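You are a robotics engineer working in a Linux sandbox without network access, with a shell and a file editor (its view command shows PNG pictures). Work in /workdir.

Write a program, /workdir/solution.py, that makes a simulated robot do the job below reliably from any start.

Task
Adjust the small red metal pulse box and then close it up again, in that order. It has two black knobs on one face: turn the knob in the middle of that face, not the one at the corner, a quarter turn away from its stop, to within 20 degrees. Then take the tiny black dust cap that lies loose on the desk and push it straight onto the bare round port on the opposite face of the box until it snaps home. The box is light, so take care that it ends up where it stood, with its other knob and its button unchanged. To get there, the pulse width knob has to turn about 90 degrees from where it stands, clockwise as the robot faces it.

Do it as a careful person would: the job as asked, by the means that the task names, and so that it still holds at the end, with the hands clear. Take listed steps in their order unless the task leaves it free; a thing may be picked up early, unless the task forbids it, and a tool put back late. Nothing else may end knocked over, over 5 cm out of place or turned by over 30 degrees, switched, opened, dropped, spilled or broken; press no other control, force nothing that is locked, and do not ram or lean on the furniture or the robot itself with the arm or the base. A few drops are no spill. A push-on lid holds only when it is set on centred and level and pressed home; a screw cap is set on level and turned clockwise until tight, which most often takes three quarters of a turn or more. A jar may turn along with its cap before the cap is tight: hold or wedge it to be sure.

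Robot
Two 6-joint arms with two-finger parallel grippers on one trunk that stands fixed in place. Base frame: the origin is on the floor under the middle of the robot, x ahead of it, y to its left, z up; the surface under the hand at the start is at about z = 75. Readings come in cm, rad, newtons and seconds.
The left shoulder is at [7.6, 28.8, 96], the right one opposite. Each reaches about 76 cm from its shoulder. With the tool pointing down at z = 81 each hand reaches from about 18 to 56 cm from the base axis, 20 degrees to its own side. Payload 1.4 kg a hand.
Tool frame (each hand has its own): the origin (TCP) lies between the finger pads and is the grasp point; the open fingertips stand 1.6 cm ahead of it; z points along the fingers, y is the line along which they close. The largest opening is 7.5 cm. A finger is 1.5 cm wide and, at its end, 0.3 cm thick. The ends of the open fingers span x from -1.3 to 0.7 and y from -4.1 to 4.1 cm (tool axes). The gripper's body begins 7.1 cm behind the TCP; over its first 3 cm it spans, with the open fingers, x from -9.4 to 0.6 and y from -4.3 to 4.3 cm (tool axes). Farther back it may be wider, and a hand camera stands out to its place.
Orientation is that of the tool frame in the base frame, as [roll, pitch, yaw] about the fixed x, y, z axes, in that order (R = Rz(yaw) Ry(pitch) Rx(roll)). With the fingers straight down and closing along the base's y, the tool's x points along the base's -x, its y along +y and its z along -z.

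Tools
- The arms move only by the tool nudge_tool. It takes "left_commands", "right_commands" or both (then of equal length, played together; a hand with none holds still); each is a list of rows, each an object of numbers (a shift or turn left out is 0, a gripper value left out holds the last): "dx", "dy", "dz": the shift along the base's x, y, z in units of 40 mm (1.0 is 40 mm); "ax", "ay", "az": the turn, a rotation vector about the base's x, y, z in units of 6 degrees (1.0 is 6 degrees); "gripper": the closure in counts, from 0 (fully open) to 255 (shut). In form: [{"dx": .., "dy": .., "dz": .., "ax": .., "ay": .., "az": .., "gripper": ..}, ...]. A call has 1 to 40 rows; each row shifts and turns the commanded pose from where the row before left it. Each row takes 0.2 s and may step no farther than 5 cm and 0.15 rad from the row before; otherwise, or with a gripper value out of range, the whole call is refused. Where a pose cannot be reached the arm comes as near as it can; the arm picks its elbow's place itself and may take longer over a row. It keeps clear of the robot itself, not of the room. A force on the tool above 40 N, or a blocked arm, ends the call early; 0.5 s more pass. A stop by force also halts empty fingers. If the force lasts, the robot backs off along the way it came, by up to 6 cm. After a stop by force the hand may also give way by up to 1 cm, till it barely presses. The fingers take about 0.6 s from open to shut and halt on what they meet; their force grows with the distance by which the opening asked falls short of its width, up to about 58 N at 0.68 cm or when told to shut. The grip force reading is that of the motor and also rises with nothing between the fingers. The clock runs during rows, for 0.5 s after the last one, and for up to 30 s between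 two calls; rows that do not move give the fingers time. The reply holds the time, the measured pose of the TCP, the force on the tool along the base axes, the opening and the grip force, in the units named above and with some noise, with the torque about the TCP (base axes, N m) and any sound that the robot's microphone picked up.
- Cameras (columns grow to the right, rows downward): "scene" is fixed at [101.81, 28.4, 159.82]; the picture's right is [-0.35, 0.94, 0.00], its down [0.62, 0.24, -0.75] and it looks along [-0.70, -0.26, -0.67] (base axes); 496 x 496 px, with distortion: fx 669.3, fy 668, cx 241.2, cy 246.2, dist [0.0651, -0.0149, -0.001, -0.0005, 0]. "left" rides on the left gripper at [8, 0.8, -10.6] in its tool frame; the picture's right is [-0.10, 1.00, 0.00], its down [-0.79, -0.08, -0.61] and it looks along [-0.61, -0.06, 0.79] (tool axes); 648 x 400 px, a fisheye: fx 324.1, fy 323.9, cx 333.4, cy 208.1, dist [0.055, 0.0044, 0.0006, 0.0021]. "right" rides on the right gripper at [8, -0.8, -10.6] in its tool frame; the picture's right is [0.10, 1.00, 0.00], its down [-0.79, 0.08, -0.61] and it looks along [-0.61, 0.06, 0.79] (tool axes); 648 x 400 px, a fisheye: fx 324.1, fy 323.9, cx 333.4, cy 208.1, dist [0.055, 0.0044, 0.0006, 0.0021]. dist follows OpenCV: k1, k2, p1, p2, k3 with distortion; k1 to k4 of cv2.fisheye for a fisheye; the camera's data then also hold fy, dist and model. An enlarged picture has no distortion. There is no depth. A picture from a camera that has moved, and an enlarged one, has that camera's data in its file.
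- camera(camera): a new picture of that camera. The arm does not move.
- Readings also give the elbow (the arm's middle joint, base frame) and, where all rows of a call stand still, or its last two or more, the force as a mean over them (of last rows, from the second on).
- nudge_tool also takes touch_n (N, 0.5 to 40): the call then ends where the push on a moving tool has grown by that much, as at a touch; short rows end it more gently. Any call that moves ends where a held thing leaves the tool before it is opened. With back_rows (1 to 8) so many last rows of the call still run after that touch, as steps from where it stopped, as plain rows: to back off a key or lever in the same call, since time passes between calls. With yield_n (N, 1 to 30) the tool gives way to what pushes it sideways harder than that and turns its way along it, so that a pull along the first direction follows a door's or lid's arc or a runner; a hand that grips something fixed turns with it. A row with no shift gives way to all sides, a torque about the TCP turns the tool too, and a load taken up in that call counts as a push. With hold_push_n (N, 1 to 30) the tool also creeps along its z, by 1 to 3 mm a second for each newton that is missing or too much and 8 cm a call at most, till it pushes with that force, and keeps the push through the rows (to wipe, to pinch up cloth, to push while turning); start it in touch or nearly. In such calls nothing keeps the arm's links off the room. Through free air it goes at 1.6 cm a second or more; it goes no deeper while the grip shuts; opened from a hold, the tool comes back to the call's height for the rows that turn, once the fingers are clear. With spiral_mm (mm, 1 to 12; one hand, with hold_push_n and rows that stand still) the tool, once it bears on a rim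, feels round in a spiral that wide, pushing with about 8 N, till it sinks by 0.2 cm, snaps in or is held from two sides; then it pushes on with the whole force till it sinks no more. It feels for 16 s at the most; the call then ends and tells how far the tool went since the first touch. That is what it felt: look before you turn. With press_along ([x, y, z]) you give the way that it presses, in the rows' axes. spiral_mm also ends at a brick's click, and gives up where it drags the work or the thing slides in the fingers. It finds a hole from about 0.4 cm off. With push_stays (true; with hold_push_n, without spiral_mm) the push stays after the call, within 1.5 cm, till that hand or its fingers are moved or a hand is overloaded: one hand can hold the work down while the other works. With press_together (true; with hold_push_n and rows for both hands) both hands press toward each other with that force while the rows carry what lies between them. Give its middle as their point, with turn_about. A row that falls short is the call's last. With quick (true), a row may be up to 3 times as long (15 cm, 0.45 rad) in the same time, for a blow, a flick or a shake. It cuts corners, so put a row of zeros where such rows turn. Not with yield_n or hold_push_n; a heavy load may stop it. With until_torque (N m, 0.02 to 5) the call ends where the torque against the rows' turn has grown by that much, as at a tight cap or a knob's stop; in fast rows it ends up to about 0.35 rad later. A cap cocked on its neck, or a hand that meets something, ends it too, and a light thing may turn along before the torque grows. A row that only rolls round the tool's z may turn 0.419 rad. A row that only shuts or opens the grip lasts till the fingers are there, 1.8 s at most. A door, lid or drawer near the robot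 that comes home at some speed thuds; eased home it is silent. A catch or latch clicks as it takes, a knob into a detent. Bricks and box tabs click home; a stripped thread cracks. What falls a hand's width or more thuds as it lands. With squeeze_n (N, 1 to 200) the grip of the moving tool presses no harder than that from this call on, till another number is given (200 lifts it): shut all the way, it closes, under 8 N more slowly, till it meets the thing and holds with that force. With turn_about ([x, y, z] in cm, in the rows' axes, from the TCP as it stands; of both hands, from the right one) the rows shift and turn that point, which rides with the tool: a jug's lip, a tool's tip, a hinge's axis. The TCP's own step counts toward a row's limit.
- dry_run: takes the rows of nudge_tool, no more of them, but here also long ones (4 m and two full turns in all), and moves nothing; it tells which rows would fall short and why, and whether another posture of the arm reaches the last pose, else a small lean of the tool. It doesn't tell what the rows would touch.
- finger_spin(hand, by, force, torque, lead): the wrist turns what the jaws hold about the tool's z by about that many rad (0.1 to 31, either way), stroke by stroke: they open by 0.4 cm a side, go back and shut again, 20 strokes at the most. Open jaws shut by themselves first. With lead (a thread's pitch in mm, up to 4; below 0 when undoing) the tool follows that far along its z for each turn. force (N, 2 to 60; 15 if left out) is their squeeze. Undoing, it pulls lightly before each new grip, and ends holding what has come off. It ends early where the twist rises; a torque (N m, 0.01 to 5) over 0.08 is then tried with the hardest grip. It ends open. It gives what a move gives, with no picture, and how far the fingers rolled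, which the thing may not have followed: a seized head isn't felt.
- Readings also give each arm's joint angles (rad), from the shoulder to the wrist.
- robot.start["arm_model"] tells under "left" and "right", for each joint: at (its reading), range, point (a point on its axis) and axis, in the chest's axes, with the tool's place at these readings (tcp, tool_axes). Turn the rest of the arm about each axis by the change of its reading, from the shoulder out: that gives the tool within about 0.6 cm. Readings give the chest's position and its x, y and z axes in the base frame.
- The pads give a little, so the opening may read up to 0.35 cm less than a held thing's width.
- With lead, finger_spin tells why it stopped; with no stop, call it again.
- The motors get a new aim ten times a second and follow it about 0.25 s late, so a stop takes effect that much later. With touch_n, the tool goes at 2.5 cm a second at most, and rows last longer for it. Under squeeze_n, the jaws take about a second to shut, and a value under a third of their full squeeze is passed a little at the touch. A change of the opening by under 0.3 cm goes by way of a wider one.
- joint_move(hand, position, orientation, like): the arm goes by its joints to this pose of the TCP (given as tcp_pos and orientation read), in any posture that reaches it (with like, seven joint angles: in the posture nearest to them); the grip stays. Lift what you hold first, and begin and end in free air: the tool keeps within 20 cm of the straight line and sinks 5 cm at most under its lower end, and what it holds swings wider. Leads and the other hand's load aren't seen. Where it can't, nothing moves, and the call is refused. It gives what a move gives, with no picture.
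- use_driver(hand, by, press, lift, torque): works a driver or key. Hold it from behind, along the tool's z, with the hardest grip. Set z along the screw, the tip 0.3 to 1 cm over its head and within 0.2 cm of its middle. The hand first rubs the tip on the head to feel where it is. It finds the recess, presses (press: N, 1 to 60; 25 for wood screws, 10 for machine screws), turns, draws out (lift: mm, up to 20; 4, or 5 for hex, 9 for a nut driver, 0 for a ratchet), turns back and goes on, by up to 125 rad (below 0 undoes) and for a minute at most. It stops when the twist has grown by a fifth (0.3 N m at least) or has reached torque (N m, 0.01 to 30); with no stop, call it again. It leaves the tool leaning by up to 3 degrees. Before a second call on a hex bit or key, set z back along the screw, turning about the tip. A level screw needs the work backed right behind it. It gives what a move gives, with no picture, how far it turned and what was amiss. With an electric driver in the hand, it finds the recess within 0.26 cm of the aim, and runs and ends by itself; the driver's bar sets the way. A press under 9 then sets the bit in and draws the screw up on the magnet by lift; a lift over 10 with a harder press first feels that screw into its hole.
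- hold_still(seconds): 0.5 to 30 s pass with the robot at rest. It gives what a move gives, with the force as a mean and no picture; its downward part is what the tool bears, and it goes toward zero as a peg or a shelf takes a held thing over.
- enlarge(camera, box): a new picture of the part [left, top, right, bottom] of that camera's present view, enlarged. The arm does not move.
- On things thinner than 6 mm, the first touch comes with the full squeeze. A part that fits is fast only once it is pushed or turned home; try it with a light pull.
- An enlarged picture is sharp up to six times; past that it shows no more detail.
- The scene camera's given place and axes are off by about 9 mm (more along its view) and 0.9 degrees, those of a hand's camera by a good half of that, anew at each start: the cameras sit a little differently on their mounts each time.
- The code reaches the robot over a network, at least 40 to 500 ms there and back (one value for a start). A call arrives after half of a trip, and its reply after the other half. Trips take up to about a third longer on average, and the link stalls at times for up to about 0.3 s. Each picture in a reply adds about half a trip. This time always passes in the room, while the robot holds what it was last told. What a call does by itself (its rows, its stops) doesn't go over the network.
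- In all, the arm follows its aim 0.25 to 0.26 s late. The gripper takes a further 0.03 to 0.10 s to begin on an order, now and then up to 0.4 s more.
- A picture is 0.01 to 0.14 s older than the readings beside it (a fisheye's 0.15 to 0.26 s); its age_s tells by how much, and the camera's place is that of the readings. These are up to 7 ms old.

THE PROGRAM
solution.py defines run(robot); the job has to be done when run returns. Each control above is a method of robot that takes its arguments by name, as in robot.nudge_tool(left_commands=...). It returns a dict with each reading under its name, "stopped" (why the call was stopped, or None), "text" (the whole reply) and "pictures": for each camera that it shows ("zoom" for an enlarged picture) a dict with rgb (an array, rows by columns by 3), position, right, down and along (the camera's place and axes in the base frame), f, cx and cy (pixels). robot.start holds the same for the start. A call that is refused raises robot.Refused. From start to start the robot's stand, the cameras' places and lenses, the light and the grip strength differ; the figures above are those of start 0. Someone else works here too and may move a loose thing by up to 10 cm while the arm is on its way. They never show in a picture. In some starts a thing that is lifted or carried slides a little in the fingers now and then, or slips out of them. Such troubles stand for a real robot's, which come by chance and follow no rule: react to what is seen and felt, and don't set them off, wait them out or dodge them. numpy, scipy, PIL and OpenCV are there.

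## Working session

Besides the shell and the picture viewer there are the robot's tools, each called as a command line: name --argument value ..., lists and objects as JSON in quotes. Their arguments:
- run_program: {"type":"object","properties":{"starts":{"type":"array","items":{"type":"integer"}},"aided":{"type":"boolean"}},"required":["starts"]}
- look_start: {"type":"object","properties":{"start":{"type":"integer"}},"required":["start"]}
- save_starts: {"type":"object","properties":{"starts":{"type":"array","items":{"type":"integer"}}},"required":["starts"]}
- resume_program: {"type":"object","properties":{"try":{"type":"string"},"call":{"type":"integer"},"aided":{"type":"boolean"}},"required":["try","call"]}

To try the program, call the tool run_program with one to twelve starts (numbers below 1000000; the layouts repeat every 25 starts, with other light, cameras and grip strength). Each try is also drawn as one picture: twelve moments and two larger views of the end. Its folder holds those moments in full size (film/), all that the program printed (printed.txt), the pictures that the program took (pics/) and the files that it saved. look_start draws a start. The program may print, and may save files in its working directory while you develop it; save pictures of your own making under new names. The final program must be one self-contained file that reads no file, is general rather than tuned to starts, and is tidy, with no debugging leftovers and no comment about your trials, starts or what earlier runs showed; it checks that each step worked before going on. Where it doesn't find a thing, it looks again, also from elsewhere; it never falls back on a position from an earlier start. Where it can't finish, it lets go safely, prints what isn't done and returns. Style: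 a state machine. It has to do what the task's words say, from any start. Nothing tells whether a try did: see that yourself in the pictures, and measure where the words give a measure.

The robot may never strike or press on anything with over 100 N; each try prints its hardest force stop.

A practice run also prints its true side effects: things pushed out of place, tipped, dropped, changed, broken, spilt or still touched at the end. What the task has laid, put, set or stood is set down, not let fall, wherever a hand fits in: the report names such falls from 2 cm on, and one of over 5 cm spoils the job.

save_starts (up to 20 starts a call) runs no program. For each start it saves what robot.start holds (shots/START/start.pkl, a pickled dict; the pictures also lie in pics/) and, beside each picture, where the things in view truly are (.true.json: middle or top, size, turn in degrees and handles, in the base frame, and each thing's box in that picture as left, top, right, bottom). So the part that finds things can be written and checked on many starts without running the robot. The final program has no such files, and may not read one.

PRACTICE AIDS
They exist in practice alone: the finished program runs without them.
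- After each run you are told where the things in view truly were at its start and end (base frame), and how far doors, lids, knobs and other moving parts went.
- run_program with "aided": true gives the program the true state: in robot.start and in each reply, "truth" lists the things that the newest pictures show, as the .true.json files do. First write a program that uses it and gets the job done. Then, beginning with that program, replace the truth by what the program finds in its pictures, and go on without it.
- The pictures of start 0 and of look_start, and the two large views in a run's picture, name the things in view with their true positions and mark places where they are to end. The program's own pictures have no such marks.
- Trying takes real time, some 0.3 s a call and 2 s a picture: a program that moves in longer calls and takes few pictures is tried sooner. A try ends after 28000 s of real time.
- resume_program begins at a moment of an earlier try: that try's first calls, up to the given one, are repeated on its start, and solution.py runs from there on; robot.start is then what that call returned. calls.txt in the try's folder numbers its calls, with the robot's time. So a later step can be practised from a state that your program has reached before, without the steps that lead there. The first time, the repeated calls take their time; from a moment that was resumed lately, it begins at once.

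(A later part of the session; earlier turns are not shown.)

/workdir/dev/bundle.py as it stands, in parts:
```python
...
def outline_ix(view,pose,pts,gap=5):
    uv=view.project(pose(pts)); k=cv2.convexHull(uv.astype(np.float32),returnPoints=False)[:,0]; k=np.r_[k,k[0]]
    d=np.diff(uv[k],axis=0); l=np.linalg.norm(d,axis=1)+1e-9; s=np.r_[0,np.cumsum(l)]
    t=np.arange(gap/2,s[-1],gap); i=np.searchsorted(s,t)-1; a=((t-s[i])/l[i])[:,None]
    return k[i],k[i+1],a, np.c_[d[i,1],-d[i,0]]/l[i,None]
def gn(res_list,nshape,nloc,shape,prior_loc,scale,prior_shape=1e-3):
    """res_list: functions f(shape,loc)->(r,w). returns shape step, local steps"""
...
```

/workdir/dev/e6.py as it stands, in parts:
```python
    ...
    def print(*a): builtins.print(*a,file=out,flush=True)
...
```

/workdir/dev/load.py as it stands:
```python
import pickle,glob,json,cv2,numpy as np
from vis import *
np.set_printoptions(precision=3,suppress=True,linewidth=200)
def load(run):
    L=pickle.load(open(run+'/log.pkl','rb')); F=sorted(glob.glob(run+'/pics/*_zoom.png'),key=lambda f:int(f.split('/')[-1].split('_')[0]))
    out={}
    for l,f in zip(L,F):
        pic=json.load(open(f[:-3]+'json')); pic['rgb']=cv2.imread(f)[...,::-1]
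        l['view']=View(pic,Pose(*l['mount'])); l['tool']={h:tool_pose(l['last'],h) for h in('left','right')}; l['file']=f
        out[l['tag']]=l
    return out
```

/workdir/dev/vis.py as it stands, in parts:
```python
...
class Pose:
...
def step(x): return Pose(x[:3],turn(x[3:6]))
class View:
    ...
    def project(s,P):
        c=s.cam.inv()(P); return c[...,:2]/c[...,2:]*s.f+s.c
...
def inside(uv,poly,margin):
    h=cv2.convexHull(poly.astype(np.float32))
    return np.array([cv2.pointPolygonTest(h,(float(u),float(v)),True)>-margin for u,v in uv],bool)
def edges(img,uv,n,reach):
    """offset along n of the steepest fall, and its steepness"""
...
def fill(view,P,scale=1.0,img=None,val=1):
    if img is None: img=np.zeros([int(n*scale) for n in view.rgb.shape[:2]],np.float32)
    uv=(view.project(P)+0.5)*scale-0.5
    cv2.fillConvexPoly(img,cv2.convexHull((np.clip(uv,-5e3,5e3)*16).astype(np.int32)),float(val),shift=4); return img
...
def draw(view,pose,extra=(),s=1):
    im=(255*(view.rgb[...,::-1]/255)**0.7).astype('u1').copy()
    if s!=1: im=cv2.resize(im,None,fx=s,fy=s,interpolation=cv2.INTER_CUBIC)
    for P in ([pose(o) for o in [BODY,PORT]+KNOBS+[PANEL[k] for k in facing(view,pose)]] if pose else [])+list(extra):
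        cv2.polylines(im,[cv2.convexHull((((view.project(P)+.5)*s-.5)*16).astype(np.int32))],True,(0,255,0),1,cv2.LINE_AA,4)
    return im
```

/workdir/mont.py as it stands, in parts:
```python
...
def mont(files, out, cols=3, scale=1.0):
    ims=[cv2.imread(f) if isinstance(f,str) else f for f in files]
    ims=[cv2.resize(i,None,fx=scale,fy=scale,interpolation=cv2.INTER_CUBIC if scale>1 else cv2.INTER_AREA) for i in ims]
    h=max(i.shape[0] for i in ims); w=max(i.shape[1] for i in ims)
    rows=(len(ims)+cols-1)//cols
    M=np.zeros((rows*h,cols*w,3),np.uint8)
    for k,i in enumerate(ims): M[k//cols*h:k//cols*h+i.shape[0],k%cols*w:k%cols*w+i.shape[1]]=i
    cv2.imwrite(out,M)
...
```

View /workdir/v/a.png

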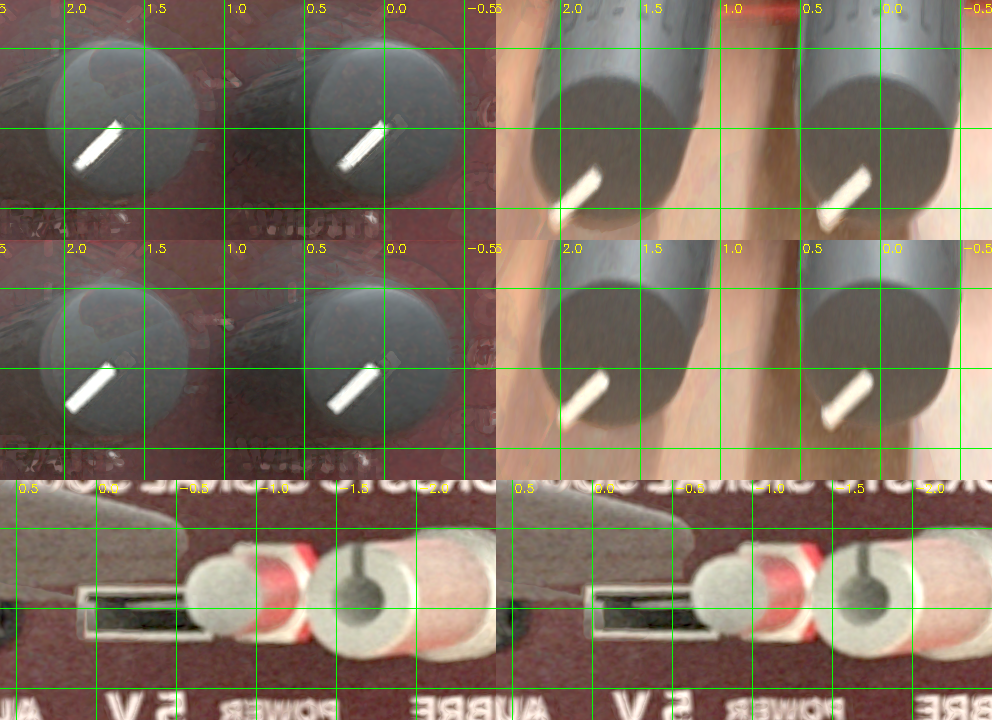

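```bash
cd /workdir; cat > an2.py <<'E'
import sys; sys.path.insert(0,'dev')
from load import *; from mont import mont
ims=[]
for s in (0,4,12):
    L=load(f'runs/008_start{s}')
    for t in('f_224','cap5','cap3'):
        im=draw(L[t]['view'],None)
        ims.append(im[100:500,60:600] if t=='f_224' else im[124:524,54:594])
mont(ims,'v/a.png',3,0.9)
E
python3 an2.py
```

```text
(no output)
```

View /workdir/v/a.png

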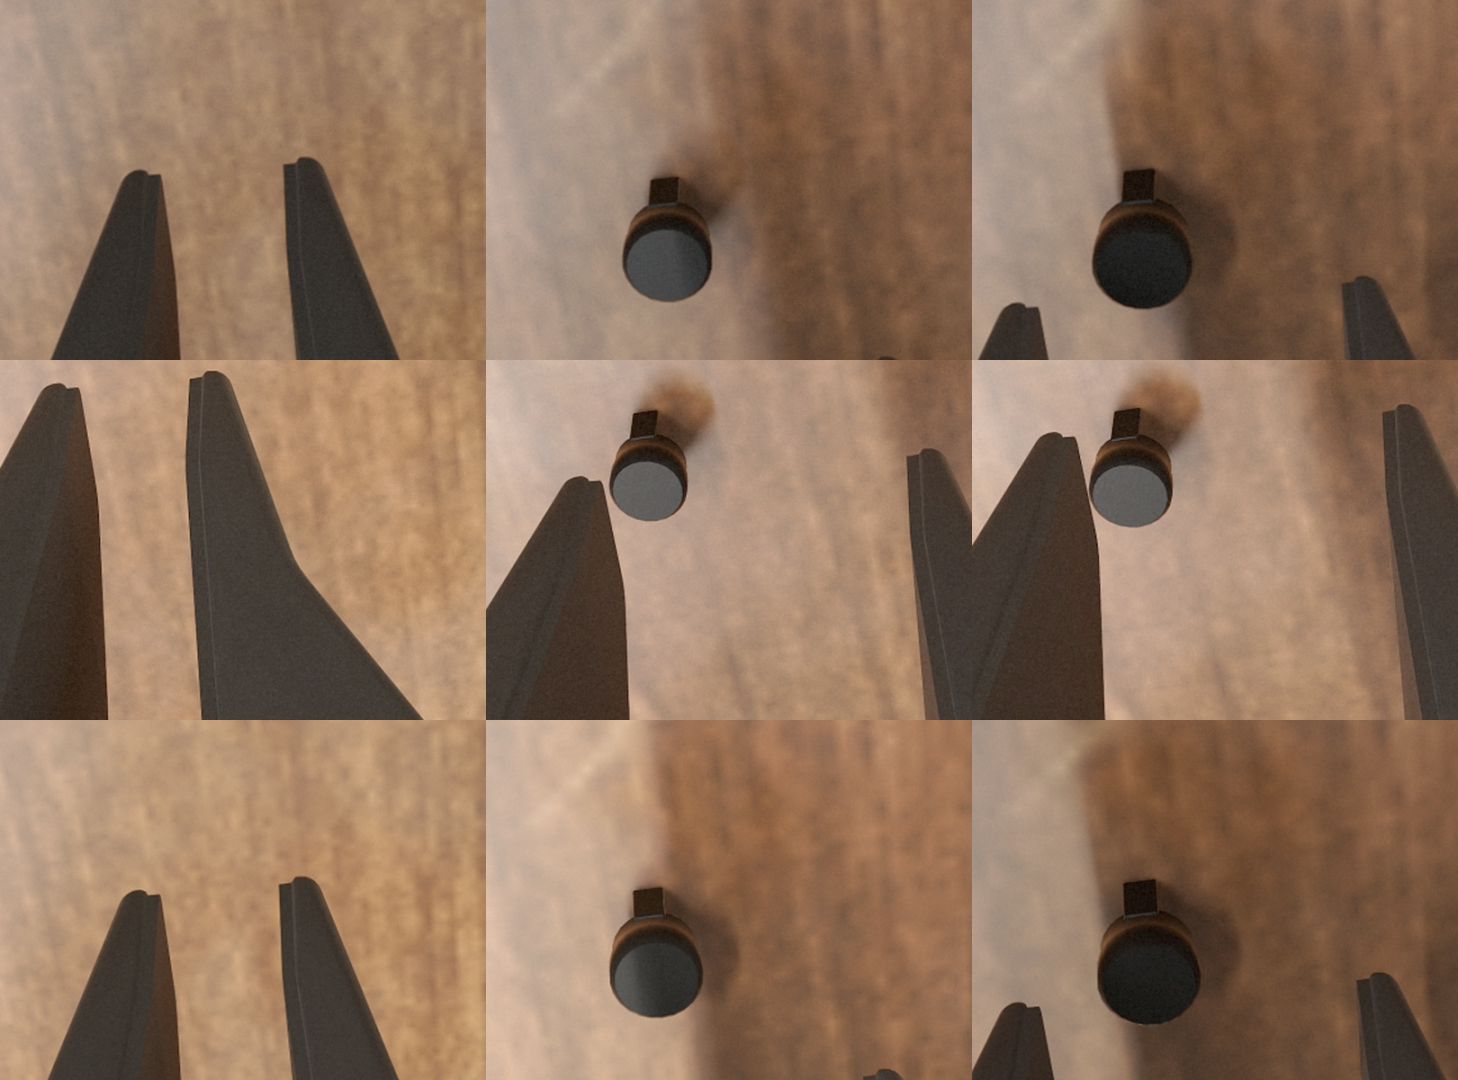

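```bash
cd /workdir; cat >> dev/vis.py <<'E'

def ball(c,r):
    d=np.array([[np.cos(a)*np.cos(b),np.sin(b),np.sin(a)*np.cos(b)] for a in np.radians([0,30,60,90,135]) for b in np.radians([-30,0,25,50,75,90])])
    return np.asarray(c)+r*d
def finger_model(width,y0=0.0,xp=0.58,zp=1.56,xq=-0.5,m=1.0,rs=0.15,ys=0.2,k=0.12):
    pad=np.array([[x,y,z] for x,z in((xp,zp),(xq,zp),(xq-2*m,zp-2),(xp,zp-2)) for y in(y0,0.15)])
    body=np.r_[ball([0.6-rs,ys,1.6-rs],rs),ball([0.6-rs,ys+2*k,-0.4-rs],rs),[[-0.5,ys,1.5],[-2.4,ys,-0.4]]]
    return [(p+[0,width/2,0])*[1,s,1] for s in(-1,1) for p in(pad,body)]
def light(rgb): return cv2.GaussianBlur(np.log(rgb[...,0]+12),(0,0),0.8)*100
E
cat > an.py <<'E'
import sys; sys.path.insert(0,'dev')
from bundle import *; from mont import mont
names='y0 xp zp xq m rs ys k'.split(); sh=np.array([0,.58,1.56,-.5,1,.15,.2,.12])
model=lambda w,s:finger_model(w,**dict(zip(names,s)))
G=[]
for s in (0,2,4,6,12,22):
    L=load(f'runs/008_start{s}')
    G.append((s,'left',[(L[t]['view'],L[t]['last']['left_width']) for t in('f_open','f_190','f_224')]))
    print([g[1] for g in G[-1][2]])
def coarse(v,w):
    s=.25; obs=cv2.resize(light(v.rgb),None,fx=s,fy=s,interpolation=cv2.INTER_AREA)
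    m=np.zeros(obs.shape,'f4')
    for P in finger_model(w): fill(v,P,s,m)
    top=np.zeros_like(m); 
    for P in finger_model(w): fill(v,P[P[:,2]>0.5],s,top)
    near=cv2.dilate(top,np.ones((15,15)))>0
    t=np.where(near,np.where(m>0,-1/(near&(m>0)).sum(),1/(near&(m==0)).sum()),0).astype('f4')
    k=int(1.2/14*v.f*s); sc=cv2.matchTemplate(cv2.copyMakeBorder(obs,k,k,k,k,cv2.BORDER_REPLICATE),t,cv2.TM_CCORR)
    d=(np.array(cv2.minMaxLoc(sc)[3])-k)/s
    return Pose(v.cam.R@np.r_[d*14.2/v.f,0])
P=[coarse(*g[2][1]) for g in G]
for it,reach in enumerate((20,14,10,8,6,5,4,4,4,4,4)):
    F=[]
    for g,p in zip(G,P):
        M=[]
        for v,w in g[2]:
            img=light(v.rgb); parts=model(w,sh)
            for k,pt in enumerate(parts):
                i,j,a,N=outline_ix(v,p,pt,3); X=pt[i]*(1-a)+pt[j]*a; uv=v.project(p(X))
                ok=(X[:,2]>-0.1)&~inside(uv,v.project(p(parts[k^1])),0.5)&(uv>6).all(1)&(uv<641).all(1)
                i,j,a,N,uv=i[ok],j[ok],a[ok],N[ok],uv[ok]
                d,gr=edges(-img,uv,N,reach); M.append((v,w,k,i,j,a,N,uv+N*d[:,None],np.clip(gr/4-.3,0,1)))
        def f(s,x,M=M,p=p):
            mm={w:model(w,s) for w in set(m[1] for m in M)}
            return np.concatenate([((v.project((p@step(x))(mm[w][k][i]*(1-a)+mm[w][k][j]*a))-Q)*N).sum(1) for v,w,k,i,j,a,N,Q,_ in M]),np.concatenate([m[-1] for m in M])
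        F.append(f)
    ds,dx,med=gn(F,len(sh),6,sh,np.array([1,1,1,1e4,1e4,1e4]),reach/3,1e9 if it<2 else 30)
    sh=sh+ds; P=[p@step(x) for p,x in zip(P,dx)]
print(dict(zip(names,sh.round(3).tolist())),round(med,3)); print(P)
ims=[]
for g,p in list(zip(G,P))[1:4]:
    for v,w in g[2][:3:2]:
        c=v.project(p([0.6,-w/2,1.6])).astype(int); s=3 if w>3 else 2; r=(75 if w>3 else 112)
        im=draw(v,None,[p(x) for x in model(w,sh)],s); im=cv2.copyMakeBorder(im,300,300,300,300,0)
        ims.append(im[300+c[1]*s-40:300+c[1]*s+260,300+c[0]*s-150:300+c[0]*s+350])
mont(ims,'v/a.png',2)
E
python3 an.py
```

```text
[7.5, 1.9, 1.0]
[7.5, 1.94, 0.89]
[7.5, 1.96, 0.9]
[7.51, 1.92, 0.86]
[7.5, 1.87, 0.94]
[7.5, 1.9, 0.82]
{'y0': 0.004, 'xp': 0.507, 'zp': 1.576, 'xq': -0.562, 'm': 0.889, 'rs': 0.129, 'ys': 0.196, 'k': 0.176} 0.244
[<[-0.11  -0.107 -0.562] [0.2 0.1 0.4]>, <[ 0.001 -0.071  1.018] [-0.2 -0.1 -0. ]>, <[ 0.952 -0.728  0.053] [-0.  -0.3  0.5]>, <[-0.738 -0.131  0.379] [-0.2 -0.1 -0. ]>, <[ 0.061 -0.126 -0.812] [-0.1 -0.7 -0.1]>, <[-0.034 -0.039 -0.029] [ 0.3 -0.1 -0.3]>]
```

View /workdir/v/a.png

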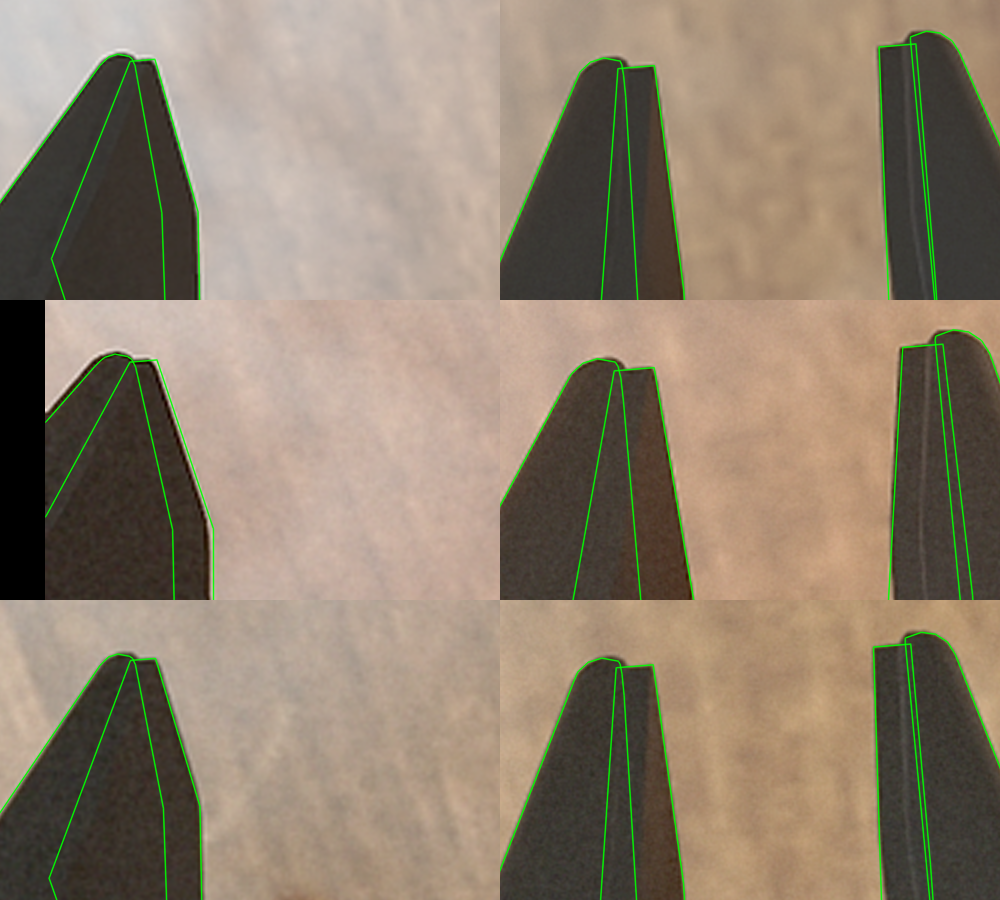

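```bash
cd /workdir && ls && cat dev/base.py
```

```text
an.py
an2.py
dev
mont.py
pics
runs
shots
show.py
solution.py
start0
tabl.py
v
import numpy as np, cv2, pickle, time
from scipy.spatial.transform import Rotation as Rot
np.set_printoptions(precision=3, suppress=True, linewidth=200)
DOWN=np.diag([-1.,1,-1])
def rv(v): return Rot.from_rotvec(np.asarray(v,float)).as_matrix()
def rvd(*v): return rv(np.radians(v))
def logr(R): return Rot.from_matrix(R).as_rotvec()
class Bot:
    def __init__(s,robot):
        s.r=robot; s.last=robot.start; s.cmd={h:s.pose(h) for h in('left','right')}; s.n=0; s.log=[]
    def pose(s,h):
        return np.array(s.last[h+'_tcp_pos'],float), Rot.from_euler('xyz',s.last[h+'_orientation']).as_matrix()
    def rows(s,h,p,R,n=None,grip=None,step=2.5,ang=0.12):
        p0,R0=s.cmd[h]; d=np.asarray(p,float)-p0; w=logr(R@R0.T)
        if n is None: n=int(max(1,np.ceil(np.linalg.norm(d)/step),np.ceil(np.linalg.norm(w)/ang)))
        row=dict(zip(('dx','dy','dz','ax','ay','az'),map(float,np.r_[d/4/n,np.degrees(w)/6/n])))
        if grip is not None: row['gripper']=grip
        s.cmd[h]=(np.array(p,float),R)
        return [dict(row) for _ in range(n)]
    def go(s,h,p,R,n=None,grip=None,pr=True,**k):
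        rows=s.rows(h,p,R,n,grip)
        for i in range(0,len(rows),40):
            s.last=s.r.nudge_tool(**{h+'_commands':rows[i:i+40]},**k)
        if pr: s.rep(h)
        return s.last
    def rep(s,h):
        p,R=s.pose(h); c,C=s.cmd[h]
        print(h,'t',s.last['time'],'p',p,'err',p-c,'rot',np.degrees(logr(R@C.T)),'F',s.last[h+'_ft_force'],'w',s.last[h+'_width'],s.last[h+'_grip_force'],'q',s.last[h+'_joint angles'],s.last['stopped'],list(s.last.get('pictures',{})))
    def save(s,name,rep):
        pickle.dump(dict(rep=rep,last={k:v for k,v in s.last.items() if k!='pictures'}),open(name+'.pkl','wb'))
def project(pic,P):
    d=np.atleast_2d(P)-pic['position']; c=np.c_[d@pic['right'],d@pic['down'],d@pic['along']]
    if pic.get('model')=='fisheye':
        r=np.hypot(c[:,0],c[:,1]); t=np.arctan2(r,c[:,2]); k=pic['dist']
        td=t*(1+k[0]*t**2+k[1]*t**4+k[2]*t**6+k[3]*t**8); xy=c[:,:2]*(td/np.maximum(r,1e-9))[:,None]
    else:
        xy=c[:,:2]/c[:,2:]
        if pic.get('model')=='radial':
            k=pic['dist']; r2=(xy**2).sum(1); xy=xy*(1+k[0]*r2+k[1]*r2**2)[:,None]
    return xy*[pic['f'],pic.get('fy',pic['f'])]+[pic['cx'],pic['cy']]
class Kin:
    def __init__(s,start,h):
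        m=start['arm_model'][h]; k=[0,1,3,4,5,6]
        C=np.array(start['chest axes']).T; c=np.array(start['chest position'])
        s.at=np.array(m['at'])[k]; s.rng=np.array(m['range'])[k]
        s.pt=np.array(m['point'])[k]@C.T+c; s.ax=np.array(m['axis'])[k]@C.T; s.ax/=np.linalg.norm(s.ax,axis=1)[:,None]
        s.p0=C@m['tcp']+c; s.R0=Rot.from_matrix(C@np.array(m['tool_axes']).T).as_matrix()
    def fk(s,q,jac=False):
        R=np.eye(3); t=np.zeros(3); A=[];P=[]
        for a,p,d in zip(s.ax,s.pt,q-s.at):
            A.append(R@a); P.append(R@p+t)
            r=rv(a*d); t=t+R@(p-r@p); R=R@r
        p=R@s.p0+t
        if jac: 
            A=np.array(A); return p,R@s.R0,np.r_[np.cross(A,p-np.array(P)).T,A.T],np.array(P)
        return p,R@s.R0
    def ik(s,p,R,q=None,it=50):
        q=s.at.copy() if q is None else np.array(q,float)
        W=np.array([1,1,1,20,20,20.])
        for _ in range(it):
            pp,RR,J,_=s.fk(q,True); e=np.r_[p-pp,logr(R@RR.T)]*W; J=J*W[:,None]
            d=np.linalg.solve(J.T@J+1e-3*np.eye(6),J.T@e); n=np.abs(d).max()
            q=q+d*min(1,0.3/max(n,1e-12))
            if n<1e-7: break
        return q,np.linalg.norm(e)
def zoomto(b,cam,P,half,name=None):
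    r=b.r.camera(camera=cam); pic=r['pictures'][cam]
    u,v=project(pic,P)[0]; H,W=pic['rgb'].shape[:2]
    u=np.clip(u,half,W-half); v=np.clip(v,half,H-half)
    z=b.r.enlarge(camera=cam,box=[int(u-half),int(v-half),int(u+half),int(v+half)])
    if name: b.save(name,z); b.save(name+'_full',r)
    return z['pictures']['zoom']
def settle(b,h,p,R,tol=0.06,n=6,**k):
    for i in range(n):
        pp,RR=b.pose(h); e=p-pp; w=logr(R@RR.T)
        if np.linalg.norm(e)<tol and np.linalg.norm(w)<0.02: break
        c,C=b.cmd[h]; b.go(h,c+e,rv(w)@C,pr=False,**k)
    b.rep(h)
class Bot2:
    """relative moves: target - measured"""
    def __init__(s,robot):
        s.r=robot; s.last=robot.start; s.K={h:Kin(robot.start,h) for h in('left','right')}
    pose=Bot.pose; save=Bot.save
    def q(s,h): return np.array(s.last[h+'_joint angles'])[[0,1,3,4,5,6]]
    def play(s,h,poses,grip=None,**k):
        rows=[]
        for (p0,R0),(p1,R1) in zip(poses,poses[1:]):
            row=dict(zip(('dx','dy','dz','ax','ay','az'),map(float,np.r_[(p1-p0)/4,np.degrees(logr(R1@R0.T))/6])))
            if grip is not None: row['gripper']=grip
            rows.append(row)
        for i in range(0,len(rows),40):
            s.last=s.r.nudge_tool(**{h+'_commands':rows[i:i+40]},**k)
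            if s.last['stopped']: print('STOP',s.last['stopped']); break
        s.extra()
    def extra(s):
        known=('time','left_','right_','chest','left joints','right joints')
        for l in s.last['text'].split('\n'):
            if not l.startswith(known): print('   >>',l[:300])
    def go(s,h,p,R,step=2.0,ang=0.1,**k):
        p0,R0=s.pose(h); d=np.asarray(p)-p0; w=logr(R@R0.T)
        n=int(max(1,np.ceil(np.linalg.norm(d)/step),np.ceil(np.linalg.norm(w)/ang)))
        s.play(h,[(p0+d*t,rv(w*t)@R0) for t in np.linspace(0,1,n+1)],**k)
    def goj(s,h,p,R,**k):
        K=s.K[h]; q0=K.ik(*s.pose(h),s.q(h))[0]; q1,e=K.ik(p,R,(K.at+q0)/2)
        n=int(max(1,np.ceil(np.abs(q1-q0).sum()/0.12)))
        s.play(h,[K.fk(q0+(q1-q0)*t) for t in np.linspace(0,1,n+1)],**k)
    def grip(s,h,g,**k):
        s.last=s.r.nudge_tool(**{h+'_commands':[{'gripper':int(g)}]},**k); s.extra()
    def settle(s,h,p,R,tol=0.08,n=8,**k):
        for i in range(n):
            pp,RR=s.pose(h)
            if np.linalg.norm(p-pp)<tol and np.linalg.norm(logr(R@RR.T))<0.02: break
            s.go(h,p,R,**k)
        s.rep(h,p,R,i)
    def rep(s,h,c,C,tag=''):
        p,R=s.pose(h)
        print(h,tag,'t',s.last['time'],'p',p,'err',p-c,'rot',np.degrees(logr(R@C.T)).round(1),'F',s.last[h+'_ft_force'],'w',s.last[h+'_width'],s.last[h+'_grip_force'],'q',np.degrees(s.q(h)).round().astype(int))
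    def truth(s,*names):
        for t in s.last.get('truth',[]):
            if any(n in t['name'] for n in names): print('   T',{k:v for k,v in t.items() if k in('name','centre','yaw','tilt','now','axis')})
```

```bash
cd /workdir && cat dev/vis.py && cat dev/load.py dev/bundle.py
```

```text
import numpy as np, cv2
from scipy.spatial.transform import Rotation
from scipy.ndimage import map_coordinates, gaussian_filter1d

def turn(v): return Rotation.from_rotvec(np.asarray(v,float)).as_matrix()
def turn_of(R): return Rotation.from_matrix(R).as_rotvec()
class Pose:
    def __init__(s,p=(0,0,0),R=np.eye(3)): s.p=np.array(p,float); s.R=np.array(R,float)
    def __matmul__(s,o): return Pose(s(o.p),s.R@o.R)
    def __call__(s,P): return np.asarray(P,float)@s.R.T+s.p
    def inv(s): return Pose(-s.R.T@s.p,s.R.T)
    def __repr__(s): return f'<{s.p.round(3)} {np.degrees(turn_of(s.R)).round(1)}>'
def step(x): return Pose(x[:3],turn(x[3:6]))
class View:
    def __init__(s,pic,cam):
        s.rgb=pic['rgb'].astype(np.float32); s.cam=cam; s.f=pic['f']; s.c=np.array([pic['cx'],pic['cy']])
    def project(s,P):
        c=s.cam.inv()(P); return c[...,:2]/c[...,2:]*s.f+s.c
def cam_pose(pic): return Pose(pic['position'],Rotation.from_matrix(np.c_[pic['right'],pic['down'],pic['along']]).as_matrix())
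def tool_pose(rep,h): return Pose(rep[h+'_tcp_pos'],Rotation.from_euler('xyz',rep[h+'_orientation']).as_matrix())
def rounded(x,w,h,r):
    a=np.linspace(0,np.pi/2,5); q=np.c_[w/2-r+r*np.cos(a),h/2-r+r*np.sin(a)]
    q=np.concatenate([q*s for s in((1,1),(-1,1),(-1,-1),(1,-1))])
    return np.c_[np.full(len(q),x),q]
def ring(x,y,z,r,n=24):
    a=np.linspace(0,2*np.pi,n,endpoint=False); return np.c_[np.full(n,x),y+r*np.cos(a),z+r*np.sin(a)]
def outline(view,pose,pts,gap=5):
    uv=view.project(pose(pts)); k=cv2.convexHull(uv.astype(np.float32),returnPoints=False)[:,0]; k=np.r_[k,k[0]]
    d=np.diff(uv[k],axis=0); l=np.linalg.norm(d,axis=1)+1e-9; s=np.r_[0,np.cumsum(l)]
    t=np.arange(gap/2,s[-1],gap); i=np.searchsorted(s,t)-1; a=((t-s[i])/l[i])[:,None]
    return pts[k[i]]*(1-a)+pts[k[i+1]]*a, np.c_[d[i,1],-d[i,0]]/l[i,None]
def inside(uv,poly,margin):
    h=cv2.convexHull(poly.astype(np.float32))
    return np.array([cv2.pointPolygonTest(h,(float(u),float(v)),True)>-margin for u,v in uv],bool)
def edges(img,uv,n,reach):
    """offset along n of the steepest fall, and its steepness"""
    t=np.arange(-reach-3,reach+3.01,0.5); P=uv[:,None]+n[:,None]*t[None,:,None]
    prof=map_coordinates(img,[P[...,1],P[...,0]],order=1,mode='nearest')
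    g=-gaussian_filter1d(prof,2,axis=1,order=1,mode='nearest')*2
    w=g*np.exp(-0.5*(t/reach)**2); w[:,:6]=w[:,-6:]=-1e9
    w[:,1:-1][(g[:,1:-1]<g[:,:-2])|(g[:,1:-1]<g[:,2:])]=-1e9
    k=np.clip(w.argmax(1),1,len(t)-2); r=np.arange(len(k)); a,b,c=g[r,k-1],g[r,k],g[r,k+1]
    return t[k]+0.25*np.clip((a-c)/np.minimum(a-2*b+c,-1e-6),-1,1), np.where(w[r,k]>0,b,0)
def redness(rgb): return cv2.GaussianBlur(rgb[...,0]-2*rgb[...,1]+rgb[...,2],(0,0),0.8)

def box_model(L=4.3,W=5.3,H=2.3,r=0.25,ch=0.03,pw=5.1,ph=2.1,pr=0.15):
    body=np.concatenate([rounded(s*(L/2-ch),W,H,r) for s in(-1,1)]+[rounded(s*L/2,W-2*ch,H-2*ch,r-ch) for s in(-1,1)])
    return body,{s:rounded(s*L/2,pw,ph,pr) for s in(-1,1)}
BODY,PANEL=box_model()
def rod(x0,x1,y,z,r): return np.r_[ring(x0,y,z,r),ring(x1,y,z,r)]
KNOBS=[rod(-2.15,-3.3,y,0.05,0.56) for y in(0.1,1.7)]
PORT=rod(2.15,3.5,-1.7,0.05,0.4); BUTTON=rod(2.15,2.9,-0.4,0.05,0.35)
def fill(view,P,scale=1.0,img=None,val=1):
    if img is None: img=np.zeros([int(n*scale) for n in view.rgb.shape[:2]],np.float32)
    uv=(view.project(P)+0.5)*scale-0.5
    cv2.fillConvexPoly(img,cv2.convexHull((np.clip(uv,-5e3,5e3)*16).astype(np.int32)),float(val),shift=4); return img
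def facing(view,pose):
    x=pose.inv()(view.cam.p)[0]
    return [s for s in(-1,1) if s*x>3.2]
def box_edges(view,pose,red,reach,body=None,panel=None,hide=()):
    body=BODY if body is None else body; panel=PANEL if panel is None else panel
    P,N=outline(view,pose,body); part=np.zeros(len(P),int); sides=facing(view,pose)
    for s in sides:
        p,n=outline(view,pose,panel[s]); P,N,part=np.r_[P,p],np.r_[N,-n],np.r_[part,np.full(len(p),s)]
    uv=view.project(pose(P)); h,w=red.shape
    ok=(uv>4).all(1)&(uv<[w-5,h-5]).all(1)
    for o in [pose(o) for o in (KNOBS if -1 in sides else [])+([PORT,BUTTON] if 1 in sides else [])]+list(hide):
        ok&=~inside(uv,view.project(o),3)
    P,N,uv,part=P[ok],N[ok],uv[ok],part[ok]
    d,g=edges(red,uv,N,reach)
    return P,N,uv+N*d[:,None],g,part
def solve(res,n,w,scale,prior=None,iters=3):
    x=np.zeros(n)
    for _ in range(iters):
        r=res(x); J=np.stack([(res(x+e*1e-4)-r)/1e-4 for e in np.eye(n)],1)
        k=w/(1+(r/scale)**2)**2
        A=J.T@(J*k[:,None])+np.diag(1e-6+(np.zeros(n) if prior is None else prior))
        x=x-np.linalg.solve(A,J.T@(k*r))
    return x,res(x)
def shift_box(view,pose,red,reach):
    s=0.25; obs=cv2.resize(np.clip((red-45)/25,-1,1),None,fx=s,fy=s,interpolation=cv2.INTER_AREA)
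    m=fill(view,pose(BODY),s)[:obs.shape[0],:obs.shape[1]]; 
    for k in facing(view,pose): fill(view,pose(PANEL[k]),s,m,-0.3)
    m=m-1.0*((cv2.dilate((m!=0).astype('u1'),np.ones((7,7),'u1'))>0)&(m==0))
    dist=np.linalg.norm(pose.p-view.cam.p); k=int(reach/dist*view.f*s)+1
    sc=cv2.matchTemplate(cv2.copyMakeBorder(obs+1,k,k,k,k,cv2.BORDER_CONSTANT,value=0).astype('f4'),m.astype('f4'),cv2.TM_CCORR)
    d=(np.array(cv2.minMaxLoc(sc)[3])-k)/s
    z=view.cam.inv()(pose.p)[2]
    return Pose(pose.p+view.cam.R@np.r_[d*z/view.f,0],pose.R)
def fit_box(view,pose,reach=2.0,hide=()):
    red=redness(view.rgb)
    if reach: pose=shift_box(view,pose,red,reach)
    for px in ((24,24,16,16,10,10,6,4,3,3) if reach else (8,5,3,3)):
        P,N,Q,g,_=box_edges(view,pose,red,px,hide=hide)
        w=np.clip(g/6-0.4,0,1)
        x,r=solve(lambda x:((view.project((pose@step(x))(P))-Q)*N).sum(1),6,w,px/2.5,np.array([1,1,1,30,30,30.])*px**2*0.3)
        pose=pose@step(x)
    return pose,float(np.mean(w*(np.abs(r)<1.2))),float(np.sqrt(np.average(np.minimum(r**2,1.5),weights=w+1e-9)))
def draw(view,pose,extra=(),s=1):
    im=(255*(view.rgb[...,::-1]/255)**0.7).astype('u1').copy()
    if s!=1: im=cv2.resize(im,None,fx=s,fy=s,interpolation=cv2.INTER_CUBIC)
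    for P in ([pose(o) for o in [BODY,PORT]+KNOBS+[PANEL[k] for k in facing(view,pose)]] if pose else [])+list(extra):
        cv2.polylines(im,[cv2.convexHull((((view.project(P)+.5)*s-.5)*16).astype(np.int32))],True,(0,255,0),1,cv2.LINE_AA,4)
    return im

def ball(c,r):
    d=np.array([[np.cos(a)*np.cos(b),np.sin(b),np.sin(a)*np.cos(b)] for a in np.radians([0,30,60,90,135]) for b in np.radians([-30,0,25,50,75,90])])
    return np.asarray(c)+r*d
def finger_model(width,y0=0.0,xp=0.58,zp=1.56,xq=-0.5,m=1.0,rs=0.15,ys=0.2,k=0.12):
    pad=np.array([[x,y,z] for x,z in((xp,zp),(xq,zp),(xq-2*m,zp-2),(xp,zp-2)) for y in(y0,0.15)])
    body=np.r_[ball([0.6-rs,ys,1.6-rs],rs),ball([0.6-rs,ys+2*k,-0.4-rs],rs),[[-0.5,ys,1.5],[-2.4,ys,-0.4]]]
    return [(p+[0,width/2,0])*[1,s,1] for s in(-1,1) for p in(pad,body)]
def light(rgb): return cv2.GaussianBlur(np.log(rgb[...,0]+12),(0,0),0.8)*100
import pickle,glob,json,cv2,numpy as np
from vis import *
np.set_printoptions(precision=3,suppress=True,linewidth=200)
def load(run):
    L=pickle.load(open(run+'/log.pkl','rb')); F=sorted(glob.glob(run+'/pics/*_zoom.png'),key=lambda f:int(f.split('/')[-1].split('_')[0]))
    out={}
    for l,f in zip(L,F):
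        pic=json.load(open(f[:-3]+'json')); pic['rgb']=cv2.imread(f)[...,::-1]
        l['view']=View(pic,Pose(*l['mount'])); l['tool']={h:tool_pose(l['last'],h) for h in('left','right')}; l['file']=f
        out[l['tag']]=l
    return out
from load import *
from scipy.optimize import least_squares
def outline_ix(view,pose,pts,gap=5):
    uv=view.project(pose(pts)); k=cv2.convexHull(uv.astype(np.float32),returnPoints=False)[:,0]; k=np.r_[k,k[0]]
    d=np.diff(uv[k],axis=0); l=np.linalg.norm(d,axis=1)+1e-9; s=np.r_[0,np.cumsum(l)]
    t=np.arange(gap/2,s[-1],gap); i=np.searchsorted(s,t)-1; a=((t-s[i])/l[i])[:,None]
    return k[i],k[i+1],a, np.c_[d[i,1],-d[i,0]]/l[i,None]
def gn(res_list,nshape,nloc,shape,prior_loc,scale,prior_shape=1e-3):
    """res_list: functions f(shape,loc)->(r,w). returns shape step, local steps"""
    n=nshape+nloc*len(res_list); A=np.zeros((n,n)); b=np.zeros(n); tot=[]
    for k,f in enumerate(res_list):
        r,w=f(shape,np.zeros(nloc))
        J=np.stack([(f(shape+e*1e-4,np.zeros(nloc))[0]-r)/1e-4 for e in np.eye(nshape)]+[(f(shape,e*1e-4)[0]-r)/1e-4 for e in np.eye(nloc)],1)
        ww=w/(1+(r/scale)**2)**2; ix=np.r_[:nshape,nshape+k*nloc:nshape+(k+1)*nloc]
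        A[np.ix_(ix,ix)]+=J.T@(J*ww[:,None]); b[ix]+=J.T@(ww*r); tot.append(np.abs(r)[w>0.5])
    A+=np.diag(np.r_[np.full(nshape,prior_shape),np.tile(prior_loc,len(res_list))])
    x=-np.linalg.solve(A,b); return x[:nshape],x[nshape:].reshape(-1,nloc),np.median(np.concatenate(tot))
```

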